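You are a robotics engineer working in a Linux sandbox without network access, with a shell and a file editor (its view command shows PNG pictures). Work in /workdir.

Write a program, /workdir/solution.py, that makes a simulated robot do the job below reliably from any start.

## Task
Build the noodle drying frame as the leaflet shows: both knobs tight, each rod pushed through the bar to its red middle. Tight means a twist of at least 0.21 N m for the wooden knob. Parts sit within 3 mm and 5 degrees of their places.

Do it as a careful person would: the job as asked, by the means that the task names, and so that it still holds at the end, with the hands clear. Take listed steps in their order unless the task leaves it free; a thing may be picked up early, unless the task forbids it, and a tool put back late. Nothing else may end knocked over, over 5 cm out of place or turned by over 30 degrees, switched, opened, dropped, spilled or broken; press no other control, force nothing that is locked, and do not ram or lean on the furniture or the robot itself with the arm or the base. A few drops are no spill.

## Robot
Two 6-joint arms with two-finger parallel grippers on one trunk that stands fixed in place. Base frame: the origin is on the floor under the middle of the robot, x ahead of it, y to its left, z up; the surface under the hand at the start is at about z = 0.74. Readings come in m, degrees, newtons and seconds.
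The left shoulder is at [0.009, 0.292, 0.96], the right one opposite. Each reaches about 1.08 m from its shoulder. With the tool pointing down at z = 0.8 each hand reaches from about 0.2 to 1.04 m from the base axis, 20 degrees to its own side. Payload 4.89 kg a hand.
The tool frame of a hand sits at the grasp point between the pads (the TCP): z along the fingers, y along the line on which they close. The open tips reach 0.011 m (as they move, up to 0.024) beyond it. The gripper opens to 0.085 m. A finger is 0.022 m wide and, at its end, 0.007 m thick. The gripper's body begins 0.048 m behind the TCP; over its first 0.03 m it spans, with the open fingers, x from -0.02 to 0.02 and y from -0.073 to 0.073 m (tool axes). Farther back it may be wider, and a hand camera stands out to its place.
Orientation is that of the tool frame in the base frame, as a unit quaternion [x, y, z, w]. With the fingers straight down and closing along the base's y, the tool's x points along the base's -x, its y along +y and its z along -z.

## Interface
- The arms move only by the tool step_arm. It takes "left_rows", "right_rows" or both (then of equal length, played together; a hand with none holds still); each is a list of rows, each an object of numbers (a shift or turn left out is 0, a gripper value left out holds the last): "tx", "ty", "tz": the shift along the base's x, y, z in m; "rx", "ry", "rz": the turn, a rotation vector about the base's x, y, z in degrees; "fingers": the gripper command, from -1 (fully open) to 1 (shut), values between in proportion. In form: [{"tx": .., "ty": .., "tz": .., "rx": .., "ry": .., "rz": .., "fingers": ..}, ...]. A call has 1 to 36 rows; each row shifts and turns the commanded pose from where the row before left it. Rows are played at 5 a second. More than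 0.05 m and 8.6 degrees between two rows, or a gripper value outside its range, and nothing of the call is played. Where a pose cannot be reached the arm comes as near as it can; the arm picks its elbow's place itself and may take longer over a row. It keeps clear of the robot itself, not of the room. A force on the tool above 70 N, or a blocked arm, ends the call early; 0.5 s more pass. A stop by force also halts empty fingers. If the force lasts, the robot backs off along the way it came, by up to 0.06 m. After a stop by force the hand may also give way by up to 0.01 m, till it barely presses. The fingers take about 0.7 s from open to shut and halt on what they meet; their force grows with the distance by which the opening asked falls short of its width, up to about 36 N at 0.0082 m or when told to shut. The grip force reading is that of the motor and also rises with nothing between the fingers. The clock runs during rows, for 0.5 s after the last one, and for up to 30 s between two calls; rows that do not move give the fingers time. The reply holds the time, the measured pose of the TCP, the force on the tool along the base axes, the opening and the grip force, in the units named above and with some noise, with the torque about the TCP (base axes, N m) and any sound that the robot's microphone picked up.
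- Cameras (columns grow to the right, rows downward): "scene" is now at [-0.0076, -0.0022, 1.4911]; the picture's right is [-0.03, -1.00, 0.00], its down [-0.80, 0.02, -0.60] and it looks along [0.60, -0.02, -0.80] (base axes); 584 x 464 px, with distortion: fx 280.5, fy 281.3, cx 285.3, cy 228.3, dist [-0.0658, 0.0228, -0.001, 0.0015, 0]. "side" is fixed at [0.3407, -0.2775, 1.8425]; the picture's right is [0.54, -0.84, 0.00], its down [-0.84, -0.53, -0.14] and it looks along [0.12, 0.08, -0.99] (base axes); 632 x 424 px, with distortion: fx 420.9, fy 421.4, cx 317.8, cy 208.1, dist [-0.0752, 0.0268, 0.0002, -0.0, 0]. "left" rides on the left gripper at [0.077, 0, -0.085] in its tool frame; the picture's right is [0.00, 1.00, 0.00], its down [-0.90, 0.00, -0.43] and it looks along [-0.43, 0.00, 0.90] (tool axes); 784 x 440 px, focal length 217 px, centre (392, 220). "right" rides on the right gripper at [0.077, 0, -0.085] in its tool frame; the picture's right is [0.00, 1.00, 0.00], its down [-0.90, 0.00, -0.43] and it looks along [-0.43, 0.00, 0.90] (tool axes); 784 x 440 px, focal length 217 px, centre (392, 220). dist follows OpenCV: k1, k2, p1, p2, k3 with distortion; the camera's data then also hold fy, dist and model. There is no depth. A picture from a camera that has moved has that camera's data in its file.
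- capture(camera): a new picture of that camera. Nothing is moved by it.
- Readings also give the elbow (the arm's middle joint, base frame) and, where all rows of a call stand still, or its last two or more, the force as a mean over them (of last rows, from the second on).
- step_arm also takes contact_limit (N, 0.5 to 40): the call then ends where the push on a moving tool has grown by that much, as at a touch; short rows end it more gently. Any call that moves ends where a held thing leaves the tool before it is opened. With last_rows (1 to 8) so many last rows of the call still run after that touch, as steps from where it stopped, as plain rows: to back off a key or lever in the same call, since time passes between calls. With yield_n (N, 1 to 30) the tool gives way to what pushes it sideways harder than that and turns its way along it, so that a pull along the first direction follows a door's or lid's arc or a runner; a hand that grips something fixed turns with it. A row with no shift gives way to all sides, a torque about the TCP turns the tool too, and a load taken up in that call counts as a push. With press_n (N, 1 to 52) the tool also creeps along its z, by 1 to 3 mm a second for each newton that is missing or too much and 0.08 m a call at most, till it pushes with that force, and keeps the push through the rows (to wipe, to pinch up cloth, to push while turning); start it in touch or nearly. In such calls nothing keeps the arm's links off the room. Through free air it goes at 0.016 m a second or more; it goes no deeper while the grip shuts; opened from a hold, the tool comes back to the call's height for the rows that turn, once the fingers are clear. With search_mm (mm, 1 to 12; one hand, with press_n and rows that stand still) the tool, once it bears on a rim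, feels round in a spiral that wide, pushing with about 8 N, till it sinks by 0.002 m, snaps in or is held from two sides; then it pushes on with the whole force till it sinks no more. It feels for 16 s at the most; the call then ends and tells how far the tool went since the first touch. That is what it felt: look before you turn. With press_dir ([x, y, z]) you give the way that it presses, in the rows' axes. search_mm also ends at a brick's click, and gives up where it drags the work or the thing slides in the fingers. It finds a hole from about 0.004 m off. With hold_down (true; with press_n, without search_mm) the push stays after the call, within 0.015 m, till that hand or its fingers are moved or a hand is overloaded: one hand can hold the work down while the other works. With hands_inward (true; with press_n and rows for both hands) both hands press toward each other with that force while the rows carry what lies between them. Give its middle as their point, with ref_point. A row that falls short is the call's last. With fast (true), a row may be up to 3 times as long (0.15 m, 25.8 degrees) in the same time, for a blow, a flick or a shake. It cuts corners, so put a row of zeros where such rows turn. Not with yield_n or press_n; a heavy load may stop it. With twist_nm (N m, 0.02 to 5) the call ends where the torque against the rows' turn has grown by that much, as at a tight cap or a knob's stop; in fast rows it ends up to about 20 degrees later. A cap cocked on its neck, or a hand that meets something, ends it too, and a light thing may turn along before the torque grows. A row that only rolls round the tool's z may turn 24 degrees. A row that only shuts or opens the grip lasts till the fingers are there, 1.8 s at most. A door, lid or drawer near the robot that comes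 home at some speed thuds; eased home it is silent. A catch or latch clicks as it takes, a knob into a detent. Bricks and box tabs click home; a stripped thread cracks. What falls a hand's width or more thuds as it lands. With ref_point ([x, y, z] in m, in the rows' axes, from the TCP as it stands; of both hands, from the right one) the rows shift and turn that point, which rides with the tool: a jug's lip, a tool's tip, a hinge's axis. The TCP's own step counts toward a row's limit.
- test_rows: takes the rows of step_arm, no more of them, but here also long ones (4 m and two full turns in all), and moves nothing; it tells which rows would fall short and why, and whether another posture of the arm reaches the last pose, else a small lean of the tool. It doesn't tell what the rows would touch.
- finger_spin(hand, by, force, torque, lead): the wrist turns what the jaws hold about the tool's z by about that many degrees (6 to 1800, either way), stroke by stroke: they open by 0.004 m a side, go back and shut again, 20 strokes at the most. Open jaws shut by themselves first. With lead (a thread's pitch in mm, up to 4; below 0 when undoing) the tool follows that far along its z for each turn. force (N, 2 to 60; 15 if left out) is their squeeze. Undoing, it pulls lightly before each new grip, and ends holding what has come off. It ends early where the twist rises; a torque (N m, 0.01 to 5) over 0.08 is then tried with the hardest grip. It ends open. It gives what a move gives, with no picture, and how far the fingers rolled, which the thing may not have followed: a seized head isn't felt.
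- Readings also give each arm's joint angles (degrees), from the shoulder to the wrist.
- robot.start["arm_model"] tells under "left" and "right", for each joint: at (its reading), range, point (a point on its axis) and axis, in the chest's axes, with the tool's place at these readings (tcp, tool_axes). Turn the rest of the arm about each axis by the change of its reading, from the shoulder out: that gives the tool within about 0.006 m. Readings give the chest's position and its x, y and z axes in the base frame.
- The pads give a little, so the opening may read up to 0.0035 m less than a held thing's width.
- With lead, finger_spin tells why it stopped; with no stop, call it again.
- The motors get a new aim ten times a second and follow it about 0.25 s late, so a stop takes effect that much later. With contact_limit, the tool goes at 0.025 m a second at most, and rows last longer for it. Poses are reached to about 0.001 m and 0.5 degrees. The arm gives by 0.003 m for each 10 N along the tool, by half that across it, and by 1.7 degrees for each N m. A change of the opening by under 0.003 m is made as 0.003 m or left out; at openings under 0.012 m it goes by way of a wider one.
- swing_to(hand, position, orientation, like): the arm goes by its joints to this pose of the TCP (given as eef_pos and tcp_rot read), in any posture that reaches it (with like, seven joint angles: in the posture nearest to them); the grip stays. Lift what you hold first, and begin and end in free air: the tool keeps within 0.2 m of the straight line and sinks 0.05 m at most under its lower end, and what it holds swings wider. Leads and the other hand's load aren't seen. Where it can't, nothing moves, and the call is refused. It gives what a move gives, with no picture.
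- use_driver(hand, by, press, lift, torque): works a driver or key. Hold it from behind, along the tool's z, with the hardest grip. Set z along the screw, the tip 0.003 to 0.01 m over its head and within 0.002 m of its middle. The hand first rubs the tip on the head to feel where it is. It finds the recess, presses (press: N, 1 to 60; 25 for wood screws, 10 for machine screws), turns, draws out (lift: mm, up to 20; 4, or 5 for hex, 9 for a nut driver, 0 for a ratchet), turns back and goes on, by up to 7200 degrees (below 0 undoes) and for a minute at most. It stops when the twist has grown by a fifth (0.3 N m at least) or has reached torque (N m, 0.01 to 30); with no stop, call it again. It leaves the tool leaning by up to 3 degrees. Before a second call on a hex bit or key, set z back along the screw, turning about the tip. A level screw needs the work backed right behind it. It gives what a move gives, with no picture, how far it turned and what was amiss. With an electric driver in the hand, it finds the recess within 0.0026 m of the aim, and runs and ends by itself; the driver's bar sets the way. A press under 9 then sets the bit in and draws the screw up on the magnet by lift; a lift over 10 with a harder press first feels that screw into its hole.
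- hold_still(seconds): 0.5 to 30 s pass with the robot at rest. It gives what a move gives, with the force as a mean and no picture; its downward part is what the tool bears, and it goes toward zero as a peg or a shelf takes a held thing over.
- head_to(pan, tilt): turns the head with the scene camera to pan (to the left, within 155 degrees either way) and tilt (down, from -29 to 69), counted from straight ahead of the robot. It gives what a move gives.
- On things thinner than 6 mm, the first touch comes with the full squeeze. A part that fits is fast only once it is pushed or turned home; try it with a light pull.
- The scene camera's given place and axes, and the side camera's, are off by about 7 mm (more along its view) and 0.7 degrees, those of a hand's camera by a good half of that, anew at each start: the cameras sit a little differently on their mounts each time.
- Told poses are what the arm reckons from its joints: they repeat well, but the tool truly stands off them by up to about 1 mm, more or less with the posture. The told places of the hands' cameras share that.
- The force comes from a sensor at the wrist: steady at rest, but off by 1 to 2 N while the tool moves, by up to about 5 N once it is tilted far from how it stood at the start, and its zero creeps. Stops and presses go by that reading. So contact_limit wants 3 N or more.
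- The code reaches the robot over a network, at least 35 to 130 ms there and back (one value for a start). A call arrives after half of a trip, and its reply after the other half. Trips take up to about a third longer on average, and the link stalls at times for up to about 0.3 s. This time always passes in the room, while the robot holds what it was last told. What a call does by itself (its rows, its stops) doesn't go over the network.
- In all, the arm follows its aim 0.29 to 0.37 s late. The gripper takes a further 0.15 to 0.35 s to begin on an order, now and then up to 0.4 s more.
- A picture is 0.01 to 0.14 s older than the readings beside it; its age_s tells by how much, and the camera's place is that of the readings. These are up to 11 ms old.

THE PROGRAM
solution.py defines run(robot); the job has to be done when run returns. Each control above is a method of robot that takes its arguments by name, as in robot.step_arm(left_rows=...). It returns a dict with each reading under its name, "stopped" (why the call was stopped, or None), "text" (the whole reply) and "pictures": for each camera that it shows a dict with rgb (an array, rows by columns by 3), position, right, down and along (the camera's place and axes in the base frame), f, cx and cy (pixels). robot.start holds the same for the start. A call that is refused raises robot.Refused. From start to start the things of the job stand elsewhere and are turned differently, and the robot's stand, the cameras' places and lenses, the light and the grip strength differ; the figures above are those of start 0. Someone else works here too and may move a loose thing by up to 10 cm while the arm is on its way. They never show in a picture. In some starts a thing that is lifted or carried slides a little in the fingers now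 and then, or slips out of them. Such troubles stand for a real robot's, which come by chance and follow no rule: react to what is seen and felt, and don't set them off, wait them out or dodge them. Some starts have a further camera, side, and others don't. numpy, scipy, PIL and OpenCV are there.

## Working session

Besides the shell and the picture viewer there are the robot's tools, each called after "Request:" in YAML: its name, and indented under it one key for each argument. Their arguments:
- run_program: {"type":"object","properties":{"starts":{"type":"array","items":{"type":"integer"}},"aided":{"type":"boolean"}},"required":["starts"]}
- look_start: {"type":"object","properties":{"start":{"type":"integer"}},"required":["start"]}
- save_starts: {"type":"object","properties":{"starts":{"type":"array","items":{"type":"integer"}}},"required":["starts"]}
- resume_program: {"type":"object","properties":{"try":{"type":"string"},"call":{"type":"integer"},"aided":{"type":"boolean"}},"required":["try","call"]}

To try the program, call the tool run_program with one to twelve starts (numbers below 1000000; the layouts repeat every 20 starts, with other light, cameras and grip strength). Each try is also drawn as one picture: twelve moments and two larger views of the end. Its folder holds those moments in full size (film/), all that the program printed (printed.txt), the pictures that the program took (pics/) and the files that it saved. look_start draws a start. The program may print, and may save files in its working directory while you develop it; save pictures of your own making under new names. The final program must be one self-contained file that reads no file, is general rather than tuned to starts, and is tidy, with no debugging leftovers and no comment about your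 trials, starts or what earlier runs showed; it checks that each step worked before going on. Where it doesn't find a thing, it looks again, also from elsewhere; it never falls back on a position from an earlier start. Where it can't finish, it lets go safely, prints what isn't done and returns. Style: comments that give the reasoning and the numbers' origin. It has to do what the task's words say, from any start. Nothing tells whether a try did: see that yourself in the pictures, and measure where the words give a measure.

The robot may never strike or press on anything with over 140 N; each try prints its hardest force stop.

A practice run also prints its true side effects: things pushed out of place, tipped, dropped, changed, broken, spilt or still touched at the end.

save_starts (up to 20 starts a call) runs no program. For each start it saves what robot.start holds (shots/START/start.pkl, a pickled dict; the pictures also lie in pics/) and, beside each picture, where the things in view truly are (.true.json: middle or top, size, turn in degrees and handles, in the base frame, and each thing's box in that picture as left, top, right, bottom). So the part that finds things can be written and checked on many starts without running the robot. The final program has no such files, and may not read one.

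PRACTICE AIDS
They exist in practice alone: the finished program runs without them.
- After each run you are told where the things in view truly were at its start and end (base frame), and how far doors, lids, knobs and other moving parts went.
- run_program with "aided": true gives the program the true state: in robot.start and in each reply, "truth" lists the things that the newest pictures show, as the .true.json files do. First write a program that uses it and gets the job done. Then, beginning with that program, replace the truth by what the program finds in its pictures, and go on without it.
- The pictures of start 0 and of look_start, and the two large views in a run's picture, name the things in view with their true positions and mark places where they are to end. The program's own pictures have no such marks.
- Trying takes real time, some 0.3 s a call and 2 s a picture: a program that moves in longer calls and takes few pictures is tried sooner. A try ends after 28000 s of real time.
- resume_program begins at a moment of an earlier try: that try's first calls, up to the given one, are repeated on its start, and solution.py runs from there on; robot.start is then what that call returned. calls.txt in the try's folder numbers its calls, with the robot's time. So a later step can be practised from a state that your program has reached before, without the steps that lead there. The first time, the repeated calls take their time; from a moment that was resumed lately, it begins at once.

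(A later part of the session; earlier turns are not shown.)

```bash
cd /workdir; cat src/g_job.py
```

```text
# ---------------------------------------------------------------------------------- the job

TORQUE = 0.3        # N m; the task's 0.21, with room for the sensor's error of about 0.05
PLACED = 0.0024, 3  # what counts as in place: inside the task's 3 mm and 5 degrees
TRIES = 10          # for each place
TROUBLES = 25       # in all
KNOCKS = 3          # unforeseen contacts, after which it is safer to stop


class Job(Bench):
    """The leaflet's steps, each checked before the next."""

    def __init__(self, robot):
        super().__init__(robot)
        posts = [Site('post', y, self) for y in (-POST_Y, POST_Y)]
        self.bar = Site('bar', 0, self, *posts)
        self.sites = (posts + [self.bar]
                      + [Site('knob', post.y, self, post, self.bar) for post in posts]
                      + [Site('rod', y, self, self.bar) for y in ROD_YS])
        self.surveyed = False

    def held(self):
        return self.load('left') or self.load('right')

    def undone(self):
        return [site for site in self.sites if not site.done]

    def build(self):
        """Work through the places; after any trouble, take stock and go on from there."""
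        for _ in range(TROUBLES):
            try:
                if self.surveyed:
                    self.take_stock()
                else:
                    self.survey()
                    self.surveyed = True
                while self.undone():
                    site = self.undone()[0]
                    site.tries += 1
                    if site.tries > TRIES:
                        return
                    self.work_on(site)
                    if site.done:
                        self.tried = []
                    if not self.undone():
                        self.take_stock()
                return
            except Trouble as trouble:
                print(trouble)
                if self.knocks >= KNOCKS:
                    return

    def work_on(self, site):
        part = self.held()
        # A grip that has failed before gets one more go, then the part is taken anew.
        if part and (part.kind != site.kind or site.tries % 2):
            self.put_down(part)
        if not (site.kind == 'knob' and site.part):
            part = self.held() or self.fetch(site)
            if not part:
                return
            hand = part.hand
            if site.kind == 'rod':
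                self.push_rod(part, site)
            else:
                self.push_down(part, site)
            if site.kind == 'knob':
                self.start_thread(part)
            self.let_go(part)
        if site.kind == 'knob':
            self.tighten(site)
        else:
            self.back_off(hand)
            self.verify(HANDS, site)
            if not self.steadying:
                self.park(OTHER[hand])

    # -------------------------------------------------------------------------------- checking

    def judge(self, site):
        """Go by the last pictures: is a part in its place, only near it, or not there at all?"""
        part = site.part
        if any(other.part and site in other.supports for other in self.sites):
            return              # it carries something, which is judged instead
        if part.match < FAIR:
            part.lose()
            return
        off = norm(change(part.pose, site.nearest(part.pose)).reshape(2, 3))
        site.checked = all(off < PLACED) and (site.tight or site.kind != 'knob')

    def verify(self, hands, site):
        self.look(hands, site.part)
        if site.part.match > FAIR:
            self.judge(site)
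        if not site.done:
            raise Trouble(f'the {site} does not show in its place')

    def take_stock(self):
        """Get both hands off the frame, and look at all of it from both sides."""
        if self.held():
            self.withdraw(self.held())
        self.stop_steadying()
        free = [hand for hand in HANDS if not self.load(hand)]
        for hand in free:
            self.watch(hand, self.spot(0.15 * Z), [-0.14, 0.14, 0.25] * SIDE[hand])
        views = [self.picture(hand) for hand in HANDS]
        fitted = [site for site in self.sites if site.part]
        self.compare(views, [])
        if self.base.match < FAIR:
            self.follow_frame(views)
        for thing in self.compare(views, [site.part for site in fitted]):
            thing.missed = thing in self.lying()
        for site in fitted[::-1]:
            self.judge(site)
        for hand in free:
            self.park(hand)

    # ------------------------------------------------------------------------------ picking up

    def fetch(self, site):
        """Pick up a part for a place. If it has to be turned on the board first, do only that."""
        parts = self.candidates(site)
        for part in parts:
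            if part.kind == 'knob' and not self.examine(part, close=True):
                raise Trouble('the knob is not where it was')
            plan = choose(self, part, site)
            if plan and site.kind == 'rod' and not self.steadying:
                self.steady()
                plan = choose(self, part, site)
            if plan:
                return self.pick(part, plan)
        self.stop_steadying()
        for part in parts:
            plan = choose(self, part, Spot(self))
            if plan:
                return self.put_down(self.pick(part, plan))
        raise Trouble(f'no {site.kind} can be gripped')

    def candidates(self, site):
        """The parts that could go to a place, the nearest first.

        Any part that has been missed is looked for first, as a hand might run into it.
        """
        if site.part:
            return [site.part]
        parts = [part for part in self.lying() if part.kind == site.kind]
        parts[0].missed |= all(part.pose is None for part in parts)
        for part in self.lying():
            if part.missed:
                self.stop_steadying()
                self.hunt(part)
        parts = [part for part in parts if part.pose is not None]
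        if not parts:
            raise Trouble(f'no {site.kind} is to be seen')
        return sorted(parts, key=lambda part: norm(part.pose[:3, 3] - site.pose()[:3, 3]))

    def pick(self, part, plan):
        hand, was = plan.hand, part.pose
        if not self.steadying:
            self.park(OTHER[hand])
        self.tried.append((hand, was @ plan.hold))
        self.jaws(hand, min(self.width(hand), LOOK_WIDTH))
        self.travel(hand, shifted(was @ plan.hold, HOVER * Z))
        # It may have been moved meanwhile, and from here it shows best.
        self.jaws(hand, LOOK_WIDTH)
        self.look([hand], part)
        if part.match < (FAIR + GOOD) / 2:
            part.missed = not part.site
            raise Trouble(f'the {part.kind} is not where it was')
        if part.kind in ROUND:
            part.pose = pose(part.pose[:3, 3], aim(part.pose[:3, 2], was[:3, 1]))
        tool = part.pose @ plan.hold
        if self.clearance(hand, tool[None], self.obstacles(hand, [part]), plan.opening)[0] < 0.0005:
            raise Trouble(f'no room for the fingers at the {part.kind}')
        self.jaws(hand, plan.opening)
        self.glide(hand, shifted(tool, 0.035 * Z))
        touched = self.feel(hand, tool)
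        if norm(self.tcp(hand)[:3, 3] - tool[:3, 3]) < 0.004:
            if touched:
                self.glide(hand, shifted(self.tcp(hand), 0.002 * Z))
            self.jaws(hand, 0)
        # The pads give by about half a millimetre.
        if abs(self.width(hand) - plan.width + 0.0005) > 0.0025:
            self.jaws(hand, plan.opening)
            self.glide(hand, shifted(tool, HOVER * Z))
            part.missed = not part.site
            raise Trouble(f'the fingers have missed the {part.kind}')
        part.hand, part.missed = hand, False
        part.gripped, part.in_hand = inv(plan.hold), inv(self.tcp(hand)) @ part.pose
        if part.site:
            site = part.site
            site.entry = shifted(tool, (site.misfit(part.pose)[0] - site.length) * site.way())
        else:
            part.last = part.pose
            self.glide(hand, shifted(self.tcp(hand), HOVER * Z))
            self.look([hand], part)
        return part

    # ------------------------------------------------------------------------------ letting go

    def let_go(self, part):
        hand, part.hand, part.anchor = part.hand, None, None
        self.jaws(hand, self.width(hand) + RELEASE)

    def back_off(self, hand):
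        self.glide(hand, self.tcp(hand) @ pose(-0.05 * Z), speed=0.4)

    def put_down(self, part):
        hand, spot = part.hand, Spot(self)
        plan = choose(self, part, spot)
        if not plan:
            raise Trouble(f'nowhere to put the {part.kind} down')
        self.travel(hand, shifted(plan.target @ plan.hold, (spot.length + SET_BACK) * Z))
        self.look([hand], part)
        tool = plan.target @ inv(part.in_hand)
        self.feel(hand, shifted(tool, spot.length * Z))
        self.feel(hand, shifted(tool, -0.01 * Z), limit=3)
        self.let_go(part)
        self.back_off(hand)
        self.look([hand], part)

    # --------------------------------------------------------------------------------- fitting

    def tool_for(self, part, site, back):
        """The tool pose that puts a held part on its way in, `back` short of its place."""
        goal = site.nearest(part.pose, back)
        # The arm cannot turn by less than about half a degree, so a finer error stays.
        if site.misfit(part.pose)[2] < 0.35:
            goal = shifted(part.pose, (site.leading(goal) - site.leading(part.pose)).mean(0))
        return goal @ inv(part.in_hand)

    def withdraw(self, part):
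        """Draw a held part out of the frame the way it went in; if it sticks, leave it there."""
        hand = part.hand
        if part.site and self.feel(hand, part.site.entry, limit=12):
            self.let_go(part)
            self.back_off(hand)
            raise Trouble(f'the {part.kind} sticks')
        part.site = None

    def present(self, part, site):
        """Hold a part at the beginning of its way in, with the other camera looking on."""
        hand = part.hand
        self.withdraw(part)
        plan = choose(self, part, site)
        if not plan:
            self.put_down(part)
            raise Trouble(f'the {part.kind} cannot be fitted as it was held')
        tool = plan.target @ plan.hold
        self.tried.append((hand, tool))
        self.travel(hand, shifted(tool, -(site.length + SET_BACK) * site.way()))
        if site.kind != 'rod':
            # The pads fix the part across the jaws; what is unsure shows best along that line.
            mouth = site.pose()[:3, 3] - {'post': 0.09, 'bar': 0, 'knob': 0.008}[site.kind] * Z
            across, distance = tool[:3, 1], 0.24 if site.kind == 'bar' else 0.15
            wishes = distance * unit(np.array([side * across + 0.35 * Z + skew * np.cross(across, Z)
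                                               for side in (1, -1) for skew in (0.5, -0.5)]))
            later = [solid for T in (tool, tool @ pose(-0.05 * Z))
                     for solid in self.arms[hand].guard(T, plan.width + RELEASE)]
            if not self.watch(OTHER[hand], mouth, wishes, also=later):
                self.watch(OTHER[hand], mouth, 1.8 * wishes, also=later)
        self.line_up(part, site)

    def line_up(self, part, site):
        for k in range(6):
            self.look(HANDS, part)
            if part.match < FAIR:
                raise Trouble(f'the {part.kind} does not show clearly in the fingers')
            short, aside, turned = site.misfit(part.pose)
            # The arm lands within about half a millimetre; the chamfers are 1.3 mm or wider.
            if aside < 0.0006 + 0.0002 * k and turned < 0.7 + 0.1 * k \
                    and abs(short - site.length) < 0.003:
                part.site, site.entry = site, self.tcp(part.hand)
                site.checked = site.tight = False
                return
            self.feel(part.hand, self.tool_for(part, site, site.length))
        raise Trouble(f'the {part.kind} does not line up')

    def push_down(self, part, site):
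        """Lower a part until it bears, and see that it has gone all the way."""
        rest = THREAD if site.kind == 'knob' else 0
        self.present(part, site)
        for _ in range(3):
            self.feel(part.hand, self.tool_for(part, site, rest - 0.005), limit=6)
            self.look(HANDS, part)
            short, aside, _ = site.misfit(part.pose)
            # Caught on a rim, a post or the bar is at least 15 mm short, and a knob is aside.
            if part.match > FAIR and short < rest + 0.003 and aside < (0.002 if rest else 0.004):
                return
            self.withdraw(part)
            self.line_up(part, site)
        raise Trouble(f'the {part.kind} does not go home')

    # ----------------------------------------------------------------------------------- knobs

    def start_thread(self, knob):
        """Give a knob its first turn in one grip, about its own axis and under a light push."""
        hand = knob.hand
        self.park(OTHER[hand])
        start, axis = self.tcp(hand), pose(knob.pose[:3, 3])
        turns = np.arange(7.5, 160 - self.arms[hand].solve(start)[0][5], 7.5)
        # 1.2 mm of the arm's give is about 4 N.
        poses = shifted(axis @ turn(-Z, turns) @ inv(axis) @ start,
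                        -(0.0012 + 0.001 * turns[:, None] / 360) * Z)
        clear = self.clearance(hand, poses, self.obstacles(hand), self.width(hand)) > 0
        self.play(hand, poses[np.cumprod(clear) > 0], twist_nm=TORQUE)

    def tighten(self, site):
        knob = site.part
        hand = min(HANDS, key=lambda h: norm(self.tcp(h)[:3, 3] - knob.pose[:3, 3]))
        self.park(OTHER[hand])
        seat, height = site.pose()[:3, 3], max(site.misfit(knob.pose)[0], 0)

        def over_stud(height):
            # The fingertips reach just under the knob's head.
            return pose(seat + (0.014 + height) * Z, aim(-Z, self.tcp(hand)[:3, 1]))

        if norm(self.tcp(hand)[:3, 3] - over_stud(height)[:3, 3]) > 0.02:
            self.travel(hand, over_stud(height + HOVER))
            self.jaws(hand, 0.05)
        # Six turns draw it home; the rest is for strokes that slip.
        for _ in range(5):
            self.feel(hand, over_stud(height))
            reply = self.call('finger_spin', hand=hand, by=720, force=20, torque=TORQUE, lead=1.0)
            height = max(height - reply.get('fingers rolled', 0) / 360 * 0.001, 0)
            if reply['stopped']:
                break
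        site.tight = 'the torque asked for' in (reply['stopped'] or '')
        knob.pose = site.nearest(knob.pose, height)
        self.jaws(hand, LOOK_WIDTH)
        self.glide(hand, shifted(self.tcp(hand), 0.035 * Z))
        if not site.tight:
            raise Trouble(f'the {site} is not tight yet')
        self.verify([hand], site)

    # ------------------------------------------------------------------------------------ rods

    def steady(self):
        """Hold the bar's end with the left hand, whose camera then looks across the rods' holes.

        The posts only stand in their mortises, so a rod that rubs would tip the frame.
        """
        def grip(lean):
            bar = self.bar.stands()
            z = -np.cos(np.radians(lean)) * Z + np.sin(np.radians(lean)) * bar[:3, 2]
            return pose(carry(bar, np.array([-0.158 * Z]))[0] - 0.014 * z, aim(z, -bar[:3, 0]))

        for lean in (55, 65, 45):
            way_in = grip(lean) @ pose([0 * Z, -0.02 * Z, -0.045 * Z])
            if self.clearance('left', way_in, self.obstacles('left', ['right']),
                              0.05).min() > TIGHT_GAP:
                break
        else:
            raise Trouble('the frame cannot be steadied')
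        if not self.load('right'):
            self.park('right')
        self.jaws('left', 0.05)
        self.travel('left', way_in[-1])
        self.look(['left'])
        self.steadying = True
        if self.feel('left', grip(lean)):
            raise Trouble('the fingers have met the frame')
        self.jaws('left', 0.022)
        if abs(self.width('left') - 2 * BAR_HALF) > 0.003:
            raise Trouble('the fingers have missed the bar')

    def stop_steadying(self):
        if self.steadying:
            self.jaws('left', 0.05)
            self.steadying = False
            self.back_off('left')

    def thread_rod(self, rod, site):
        """Push a rod through in stages, giving way to whatever presses it sideways."""
        hand, way = rod.hand, site.way()
        free = self.force(hand)
        goal = self.tool_for(rod, site, 0)
        for _ in range(14):
            short = (goal[:3, 3] - self.tcp(hand)[:3, 3]) @ way
            if short < 0.0008:
                return
            step = min(short, 0.02 if short > site.length - 0.035 else 0.045)
            self.feel(hand, shifted(goal, (step - short) * way), limit=4.5)
            push = self.force(hand) - free
            if push @ way < -8:         # rubbing takes about 2 N
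                break
            push -= (push @ way) * way
            if norm(push) > 0.8:
                goal = shifted(goal, push / 5000)       # the arm gives by about 1 mm for 5 N
        raise Trouble('the rod sticks')

    def push_rod(self, rod, site):
        if not self.steadying:
            self.steady()
        if not rod.site:
            self.present(rod, site)
        self.thread_rod(rod, site)
        for _ in range(4):
            self.look(HANDS, rod)
            short = site.misfit(rod.pose)[0]
            if rod.match > FAIR and abs(short) < 0.001:
                return
            self.feel(rod.hand, shifted(self.tcp(rod.hand), short * site.way()))
        raise Trouble('the rod does not come to its middle')

    # --------------------------------------------------------------------------------- the end

    def leave(self):
        """Put down what is held and take both hands away, as far as that can be done."""
        steps = [lambda: self.held() and self.withdraw(self.held()),
                 lambda: self.held() and self.put_down(self.held()),
                 self.stop_steadying, lambda: self.park('right'), lambda: self.park('left')]
        for step in steps if self.surveyed else ():
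            try:
                step()
            except Trouble as trouble:
                print(f'on leaving: {trouble}')


def run(robot):
    job = Job(robot)
    job.build()
    job.leave()
    undone = ', '.join(map(str, job.undone()))
    print(f'not done: {undone}' if undone else 'the frame is built')
```

```bash
cd /workdir; cat src/a_geometry.py src/b_body.py
```

```text
"""Build the noodle drying frame: two posts, the bar, two knobs, then six rods.

The parts are found by fitting their known shapes to edges in the pictures, which also
calibrates the cameras. Every fit is made the same way: one hand holds the part just short of
its place, both hand cameras look, and the hand corrects until part and place line up.
Lengths are in metres, angles in degrees, poses are 4 x 4 matrices in the robot's base frame.
"""
import copy
import functools
import itertools
from collections import namedtuple

import cv2
import numpy as np
from scipy.sparse.csgraph import dijkstra
from scipy.spatial import ConvexHull
from scipy.spatial.transform import Rotation

X, Y, Z = np.eye(3)
HANDS = ('left', 'right')
OTHER = {'left': 'right', 'right': 'left'}
RNG = np.random.default_rng(1)


# --------------------------------------------------------------------------------- geometry

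def dot(a, b):
    return np.einsum('...i,...i', a, b)


def norm(v):
    return np.sqrt(dot(v, v))


def unit(v):
    return v / np.maximum(norm(v), 1e-12)[..., None]


def pose(place=(0, 0, 0), axes=np.eye(3)):
    """A pose from its origin and axes; stacks of either give a stack of poses."""
    place, axes = np.asarray(place, float), np.asarray(axes, float)
    T = np.zeros(np.broadcast_shapes(place.shape[:-1], axes.shape[:-2]) + (4, 4))
    T[..., :3, :3], T[..., :3, 3], T[..., 3, 3] = axes, place, 1
    return T


def turn(axis, degrees=1.0):
    """The turn by the rotation vector axis * degrees."""
    vector = np.radians(np.asarray(degrees, float)[..., None] * axis)
    axes = Rotation.from_rotvec(vector.reshape(-1, 3)).as_matrix()
    return pose(axes=axes.reshape(vector.shape + (3,)))


def inv(T):
    back = np.swapaxes(T[..., :3, :3], -1, -2)
    return pose(-(back @ T[..., :3, 3:])[..., 0], back)


def carry(T, points):
    return points @ np.swapaxes(T[..., :3, :3], -1, -2) + T[..., None, :3, 3]


def change(A, B):
    """Shift and rotation vector that lead from pose A to pose B, as six numbers."""
    R = B[..., :3, :3] @ np.swapaxes(A[..., :3, :3], -1, -2)
    spin = Rotation.from_matrix(R.reshape(-1, 3, 3)).as_rotvec(degrees=True)
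    return np.concatenate([B[..., :3, 3] - A[..., :3, 3], spin.reshape(R.shape[:-1])], -1)


def changed(T, step):
    """The reverse of change: T shifted, and turned about its own origin."""
    return pose(T[..., :3, 3] + step[..., :3], (turn(step[..., 3:]) @ T)[..., :3, :3])


def shifted(T, by):
    return pose(by) @ T


def aim(z, y):
    """Axes with the given z, and y as near to the given one as can be."""
    z = unit(np.asarray(z, float))
    x = unit(np.cross(y, z))
    return np.stack([x, np.cross(z, x), np.broadcast_to(z, x.shape)], -1)


def angle(u, v, axis=None):
    """Angle from u to v; signed if it is taken about an axis."""
    across = np.cross(u, v)
    return np.degrees(np.arctan2(norm(across) if axis is None else dot(across, axis), dot(u, v)))


def box(xs, ys, zs):
    """Corners of a box; a single number stands for the range from minus to plus that."""
    return np.array(list(itertools.product(*[(-r, r) if np.isscalar(r) else r
                                             for r in (xs, ys, zs)])), float)


def ring(radius, z, sides=16):
    a = (np.arange(sides) + 0.5) * 2 * np.pi / sides
    radius = radius * 2 / (1 + np.cos(np.pi / sides))     # as wide on average as the circle
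    return np.column_stack([radius * np.cos(a), radius * np.sin(a), np.full(sides, z)])


def lathe(*profile, sides=16):
    """Corners of a turned piece from its (radius, z) profile."""
    return np.vstack([ring(r, z, sides) for r, z in profile])


class Solid:
    """A convex body, held as its corners and as planes n . p + d <= 0."""

    def __init__(self, corners, planes=None):
        self.corners = corners
        self.planes = planes if planes is not None else \
            np.unique(ConvexHull(corners).equations.round(6), axis=0)
        self.low, self.high = corners.min(0), corners.max(0)

    def at(self, T):
        return Solid(carry(T, self.corners), self.planes @ inv(T))

    def grown(self, by):
        return Solid(box(*np.column_stack([self.low - by, self.high + by])),
                     self.planes - [0, 0, 0, by])

    def distance(self, points):
        """Never more than the true distance; below zero inside."""
        return (points @ self.planes[:, :3].T + self.planes[:, 3]).max(-1)

    def hides(self, eye, points, grow=0.0):
        """Which lines from the eye to the points pass through the body."""
        start = self.planes[:, :3] @ eye + self.planes[:, 3] - grow
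        end = points @ self.planes[:, :3].T + self.planes[:, 3] - grow
        cut = start / np.where(np.abs(start - end) < 1e-12, 1e-12, start - end)
        enter = np.where(start > 0, np.where(end > 0, 2, cut), 0).max(-1)
        leave = np.where((start <= 0) & (end > 0), cut, 1).min(-1)
        return (enter < leave) & (start.max() > 0)


class Shape:
    """Convex pieces and marks on them, with samples along all their edges.

    A sample knows the normals of the two faces that meet in it. From any viewpoint that tells
    whether it lies on the outline, on a visible crease, or is not to be seen.
    """

    def __init__(self, pieces, marks=(), step=0.005):
        self.solids = [Solid(corners) for corners in pieces]
        edges = []
        for corners in pieces:
            hull = ConvexHull(corners)
            normals = hull.equations[:, :3]
            for i, neighbours in enumerate(hull.neighbors):
                for j in neighbours:
                    if i < j and normals[i] @ normals[j] < 0.9999:
                        a, b = corners[np.intersect1d(hull.simplices[i], hull.simplices[j])]
                        edges.append((a, b, normals[i], normals[j], step))
        for loop, normal in marks:
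            for a, b in zip(loop, np.roll(loop, 1, 0)):
                n = unit((a + b) * [1, 1, 0]) if normal is None else normal
                edges.append((a, b, n, n, step / 2))
        samples = []
        for a, b, n1, n2, pitch in edges:
            count = max(1, round(norm(b - a) / pitch))
            samples += [(a + (b - a) * (k + 0.5) / count, unit(b - a), n1, n2)
                        for k in range(count)]
        self.points, self.along, self.n1, self.n2 = np.moveaxis(np.array(samples), 1, 0)
        bend = dot(self.n1, self.n2)
        self.mark = bend > 0.99999
        self.sharp = bend < 0.4         # a gentler bend stands for a round surface or a chamfer
        self.corners = np.vstack(pieces)

    def facing(self, eye, stride=1):
        """How far the eye stands in front of each sample's two faces."""
        return [eye @ n[::stride].T - dot(self.points, n)[::stride] for n in (self.n1, self.n2)]

    def seen(self, eye, stride=1):
        """(samples on the outline, all samples that show as an edge) for an eye."""
        f1, f2 = self.facing(eye, stride)
        outline = f1 * f2 < 0
        return outline, outline | ((self.sharp | self.mark)[::stride] & (f1 > 0) & (f2 > 0))


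# ---------------------------------------------------------------------------------- the kit
# Sizes as measured on the parts. The posts, the bar, the knobs and the rods have their origin
# in their middle and z along their length.

TABLE_Z = 0.74              # the task's figure; the pictures refine it
BOARD_THICK = 0.014
BOARD_ON_BASE = pose([0.045, 0, -0.020])        # where to begin fitting the board
POST_Y = 0.14               # mortises and pin holes, from the middle
ROD_YS = (0.10, 0.06, 0.02, -0.02, -0.06, -0.10)    # the leaflet's order: left three first
POST_OVER_BASE = 0.117      # middle to middle, as assembled
BAR_OVER_BASE = 0.217
KNOB_OVER_BAR = 0.0295
ROD_HALF, BAR_HALF = 0.11, 0.015


def bore(radius, normal, depth, z):
    """The rim of a hole in a side of the bar."""
    return carry(pose(normal * depth + z * Z, aim(normal, Z)), ring(radius, 0, 12)), normal


def mortise(y):
    return box(0.0084, (y - 0.0124, y + 0.0124), (0.013,))[[0, 1, 3, 2]], Z


SHAPES = {
    'base': Shape([np.vstack([box(0.065, 0.17, (-0.0097, 0.013)), box(0.061, 0.166, (-0.013,))])],
                  [mortise(POST_Y), mortise(-POST_Y)]),
    # The board carries the two rails of the rods' rack.
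    'board': Shape([box(0.1595, 0.4195, (-0.007, 0.0066))] +
                   [box((x - 0.005, x + 0.005), (-0.409, -0.203), (0.006, 0.0227))
                    for x in (-0.075, 0.075)], step=0.012),
    'leaflet': Shape([np.vstack([box(0.094, 0.21, (-0.1325,)), box((0.056,), 0.21, (0.1325,))])],
                     step=0.012),
    # Body, tenon, pin and threaded stud.
    'post': Shape([np.vstack([box(0.012, 0.0145, (-0.1038, 0.0857)),
                              box(0.0105, 0.016, (-0.1038, 0.0857))]),
                   np.vstack([box(0.008, 0.012, (-0.119, -0.1037)), box(0.006, 0.01, (-0.121,))]),
                   lathe((0.007, 0.0856), (0.007, 0.1087), (0.0057, 0.112)),
                   lathe((0.0025, 0.1119), (0.0025, 0.121), sides=12)], step=0.004),
    # The rods pass along the bar's x, the pins along its y.
    'bar': Shape([box(BAR_HALF, 0.014, 0.17)],
                 [bore(0.0053, s * X, BAR_HALF, z) for s in (1, -1) for z in ROD_YS] +
                 [bore(0.0073, s * Y, 0.014, z) for s in (1, -1) for z in (POST_Y, -POST_Y)]),
    # Neck and head.
    'knob': Shape([lathe((0.0106, -0.0155), (0.0106, -0.0065), sides=24),
                   lathe((0.0106, -0.0066), (0.0158, -0.0015), (0.0158, 0.0113), (0.0112, 0.0155),
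                         sides=24)], [(ring(0.0034, -0.0155, 8), -Z)], step=0.002),
    'rod': Shape([lathe((0.0033, -ROD_HALF), (0.005, -0.107), (0.005, 0.107), (0.0033, ROD_HALF))],
                 [(ring(0.005, z), None) for z in (BAR_HALF, -BAR_HALF)], step=0.006),
}
LYING = [turn(Y, 90), turn(Y, 90) @ turn(Z, 90)]
# How a thing can rest on a level top. On its side a knob leans on its narrower neck.
RESTS = {'base': [pose()], 'leaflet': [pose()], 'post': LYING, 'bar': LYING, 'rod': LYING[:1],
         'knob': [pose(), turn(Y, 180), turn(Y, 70)]}


class Thing:
    """Something with a pose that the pictures can correct; pose is None while it is unknown."""

    def __init__(self, kind=None, T=None):
        self.kind, self.shape = kind, SHAPES.get(kind)
        self.pose = self.last = T
        self.anchor = None if kind else T       # where it should be, if anything tells that
        self.site = None                        # its place in the frame, once it is there
        self.hand = None                        # the hand that holds it,
        self.gripped = self.in_hand = None      # its pose in that hand at first, and now
        self.missed = False                     # it has to be looked for
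        self.match = self.shown = 0

    @property
    def proof(self):
        """Edge samples that the pictures bear out, less half of those that they do not."""
        return self.shown * (1.5 * self.match - 0.5)

    def lose(self):
        self.last, self.missed = self.pose, True
        self.pose = self.anchor = self.site = self.hand = None

    def solids(self):
        return [solid.at(self.pose) for solid in self.shape.solids]


def solids_of(things):
    return [solid for thing in things if thing.pose is not None for solid in thing.solids()]


class Ground:
    """A height map of the table and of what lies low on it."""
    CELL = 0.003

    def __init__(self, table_z, things):
        self.table_z = table_z
        xs, ys = np.arange(0, 1.3, self.CELL), np.arange(-1, 1, self.CELL)
        self.grid = np.stack(np.meshgrid(xs, ys, indexing='ij'), -1)
        self.top = np.full(self.grid.shape[:2], table_z)
        for solid in solids_of(things):
            if solid.high[2] < table_z + 0.07:
                (i0, j0), (i1, j1) = self.cell(solid.low), self.cell(solid.high)
                top = self.top[i0:i1 + 1, j0:j1 + 1]
                np.maximum(top, solid.high[2] * self.under(solid, self.grid[i0:i1 + 1, j0:j1 + 1]),
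                           out=top)

    @staticmethod
    def under(solid, places):
        outline = ConvexHull(solid.corners[:, :2]).equations
        return (places @ outline[:, :2].T + outline[:, 2]).max(-1) < 0

    def cell(self, points):
        index = np.rint((points[..., :2] - self.grid[0, 0]) / self.CELL).astype(int)
        return np.clip(index, 0, np.array(self.top.shape) - 1)

    def height(self, points):
        index = self.cell(points)
        return self.top[index[..., 0], index[..., 1]]

    def settle(self, shape, poses):
        """Poses let down onto the map; a long part slopes if one end comes to lie higher."""
        slopes, length = np.zeros(1), unit(poses[:, :3, 2] * [1, 1, 0])
        if shape in (SHAPES['post'], SHAPES['bar'], SHAPES['rod']):
            slopes = np.array([0, 2, -2, 4, -4, 6, -6, 9, -9, 13, -13.0])
            level = np.cross(Z, length) * np.degrees(np.arcsin(poses[:, 2, 2:3].clip(-1, 1)))
            poses = changed(poses, np.hstack([0 * level, level]))
        probes = np.vstack([shape.points[::1 + len(shape.points) // 40],
                            shape.corners[::1 + len(shape.corners) // 12]])
        arms = carry(poses, probes) - poses[:, None, :3, 3]
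        need = self.height(arms + poses[:, None, :3, 3]) - arms[..., 2]
        out = dot(arms, length[:, None])
        heights = np.stack([(need - out * np.sin(np.radians(s))).max(1) for s in slopes], 1)
        best = (heights + 2e-5 * np.abs(slopes)).argmin(1)
        rise = (heights[np.arange(len(poses)), best] - poses[:, 2, 3])[:, None] * Z
        return changed(poses, np.hstack([rise, np.cross(length, Z) * slopes[best, None]]))


# ------------------------------------------------------------------------- the robot's body

JAW = 0.085
# The hand camera in the tool frame, from the task.
CAMERA = pose([0.077, 0, -0.085], np.column_stack([Y, unit(np.array([-0.9025, 0, -0.4307])),
                                                   unit(np.array([-0.4307, 0, 0.9025]))]))


def tip_reach(width):
    """How far the fingertips stand beyond the TCP; they swing on links 57 mm long."""
    return 0.011 - 0.0432 + np.sqrt(0.05715 ** 2 - (width / 2 - 0.0051) ** 2)


def link(half_x, half_wide, a, b):
    """A finger's link between two (y, z) points."""
    a, b = np.array([0, *a]), np.array([0, *b])
    return carry(pose(a, aim(b - a, X)), box(half_wide, half_x, (-half_wide / 2,
                                                                 norm(b - a) + half_wide / 2)))


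GRIPPERS = {}


def gripper(width):
    """The gripper's shape at an opening, in the tool frame, measured in pictures of it."""
    key = round(width * 1000)
    if key not in GRIPPERS:
        y, tip = key / 2000, tip_reach(key / 1000)
        elbow = (np.interp(key, [0, 30, 85], [0.055, 0.059, 0.062]),
                 np.interp(key, [0, 30, 85], [-0.063, -0.068, -0.085]))
        finger = [np.vstack([box(0.011, (y, y + 0.0075), (tip,)),
                             box(0.011, (y, y + 0.014), (tip - 0.012, tip - 0.040))]),
                  box(0.014, (y + 0.002, y + 0.032), (tip - 0.056, tip - 0.040)),
                  link(0.0195, 0.006, (0.013, -0.078), (y + 0.0076, tip - 0.046)),
                  link(0.014, 0.007, (y + 0.0255, tip - 0.049), elbow),
                  link(0.014, 0.007, (0.03, -0.087), elbow)]
        body = [np.vstack([box(0.02, 0.036, (-0.105, -0.054)), box(0.008, 0.02, (-0.048,))]),
                lathe((0.039, -0.145), (0.039, -0.100), sides=12),
                carry(CAMERA, box(0.013, 0.013, (-0.027, -0.002))),
                box((0.03, 0.085), 0.012, (-0.125, -0.105)),
                box((-0.06, -0.03), 0.018, (-0.12, -0.085))]
        GRIPPERS[key] = Shape(finger + [c * [1, -1, 1] for c in finger] + body, step=0.006)
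    return GRIPPERS[key]


def lowest(tools):
    """How low the gripper reaches at each of these poses."""
    corners = gripper(0.04).corners
    return tools[..., 2, 3] + (tools[..., 2, :3] @ corners[ConvexHull(corners).vertices].T).min(-1)


class Arm:
    """Kinematics of one arm, from the model that the robot gives of itself."""
    JOINTS = [0, 1, 3, 4, 5, 6]         # the third reading is not a joint

    def __init__(self, start, hand):
        model = start['arm_model'][hand]
        chest = pose(start['chest position'], np.array(start['chest axes']).T)
        self.home, self.limits, points, axes = (
            np.array(model[key], float)[self.JOINTS] for key in ('at', 'range', 'point', 'axis'))
        self.points, self.axes = carry(chest, points), unit(axes @ chest[:3, :3].T)
        tool = np.array(model['tool_axes'])
        self.tool = chest @ pose(model['tcp'], aim(tool[2], tool[1]))
        foot, shoulder, elbow, wrist, knuckle, flange = self.points
        side, z = self.axes[1], self.tool[:3, 2]
        # The last two axes cross in the wrist's centre.
        self.back = (self.tool[:3, 3] - knuckle) @ z
        centre = self.tool[:3, 3] - self.back * z
        self.offset = (centre - foot) @ side
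        self.lengths = [norm(np.cross(b - a, side))
                        for a, b in ((foot, elbow), (elbow, wrist), (wrist, centre))]
        self.senses = np.sign([1, 1, self.axes[2] @ side, self.axes[3] @ side,
                               self.axes[4] @ np.cross(z, side), self.axes[5] @ z])
        self.zero = self.home - self.bends(self.tool)[0]
        # The tubes and joint housings: (joints that move it, from, to, radius).
        out = side * ((shoulder - foot) @ side)
        self.tubes = [(1, foot, shoulder + 0.25 * out, 0.07), (2, shoulder, elbow + out, 0.06),
                      (2, elbow + 1.3 * out, elbow - 0.2 * out, 0.065), (3, elbow, wrist, 0.05),
                      (3, wrist + 0.3 * (wrist - knuckle), knuckle, 0.046),
                      (4, knuckle + 0.35 * (knuckle - centre), centre, 0.046),
                      (5, centre - 0.035 * z, flange, 0.046)]
        balls = [(moved, point, radius) for moved, a, b, radius in self.tubes
                 for point in np.linspace(a, b, 2 + int(norm(b - a) / 0.035))]
        self.ball_link, self.ball_place, self.ball_radius = map(np.array, zip(*balls))
        self.prisms = [(moved, Solid(carry(pose(a, aim(b - a, [1, 1, 1])),
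                                           lathe((r, -r / 2), (r, norm(b - a) + r / 2), sides=8))))
                       for moved, a, b, r in self.tubes]

    def bends(self, T):
        """The joint angles but for their zeros, elbow up, and whether the pose is in reach."""
        z, (upper, fore, short) = T[..., :3, 2], self.lengths
        centre = T[..., :3, 3] - self.back * z - self.points[0]
        out = np.hypot(centre[..., 0], centre[..., 1])
        heading = (np.arctan2(centre[..., 1], centre[..., 0])
                   - np.arcsin(np.clip(self.offset / out, -1, 1)))
        ahead = np.stack([np.cos(heading), np.sin(heading), 0 * heading], -1)
        side = np.cross(Z, ahead)
        across = unit(np.cross(z, side))
        wrist = centre - short * across
        r, h = dot(wrist, ahead), wrist[..., 2]
        span = np.hypot(r, h)
        cosine = (upper ** 2 + span ** 2 - fore ** 2) / (2 * upper * span)
        rise = np.arctan2(h, r) + np.arccos(np.clip(cosine, -1, 1))
        elbow = upper * (np.cos(rise)[..., None] * ahead + np.sin(rise)[..., None] * Z)
        forearm = (r[..., None] * ahead + h[..., None] * Z) - elbow
        bends = np.stack([angle(X, ahead, self.axes[0]), angle(Z, elbow, side),
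                          angle(elbow, forearm, side), angle(forearm, across, side),
                          angle(side, z, -across) * -1, angle(across, T[..., :3, 0], z)], -1)
        return bends * self.senses, (np.abs(cosine) < 1) & (out > abs(self.offset) + 0.05)

    def solve(self, T):
        """Joint angles for tool poses, and the degrees that they keep from any limit."""
        bends, reached = self.bends(T)
        middle = self.limits.mean(1)
        q = (bends + self.zero - middle + 180) % 360 - 180 + middle
        spare = np.minimum(q - self.limits[:, 0], self.limits[:, 1] - q)
        # With the wrist straight, or the elbow, a small move takes a large swing of the joints.
        spare[..., 4] = 65 - np.abs(q[..., 4] - 90)
        spare[..., 2] = np.minimum(spare[..., 2], q[..., 2] - 20)
        return q, np.where(reached, spare.min(-1), -90)

    def links(self, q):
        """How each link has moved from where it was at the start."""
        moves = [np.broadcast_to(np.eye(4), q.shape[:-1] + (4, 4))]
        for k, (point, axis) in enumerate(zip(self.points, self.axes)):
            moves.append(moves[-1] @ pose(point) @ turn(axis, q[..., k] - self.home[k])
                         @ pose(-point))
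        return np.stack(moves, -3)

    def tcp(self, q):
        return self.links(q)[..., 6, :, :] @ self.tool

    def balls(self, q):
        moves = self.links(q)[..., self.ball_link, :3, :]
        return dot(moves[..., :3], self.ball_place[:, None]) + moves[..., 3]

    def folded(self, balls, points):
        """How near the wrist, and points on the hand, come to the arm's own inner links."""
        wrist, upper, radius = self.ball_link > 3, self.ball_link < 3, self.ball_radius
        hand = norm(points[:, :, None] - balls[:, None, ~wrist]) - radius[~wrist]
        tucked = norm(balls[:, wrist, None] - balls[:, None, upper]) - radius[upper]
        # The robot keeps a gap of its own between its links.
        return np.minimum(hand.min((1, 2)), (tucked.min(2) - radius[wrist]).min(1) - 0.008)

    def solids(self, T, width):
        moves = self.links(self.solve(T)[0])
        return ([solid.at(T) for solid in gripper(width).solids] +
                [solid.at(moves[moved]) for moved, solid in self.prisms])

    def guard(self, T, width):
        """The arm as the other one has to see it: the robot keeps a gap between the two."""
        return [solid.grown(0.01) for solid in self.solids(T, width)]
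```

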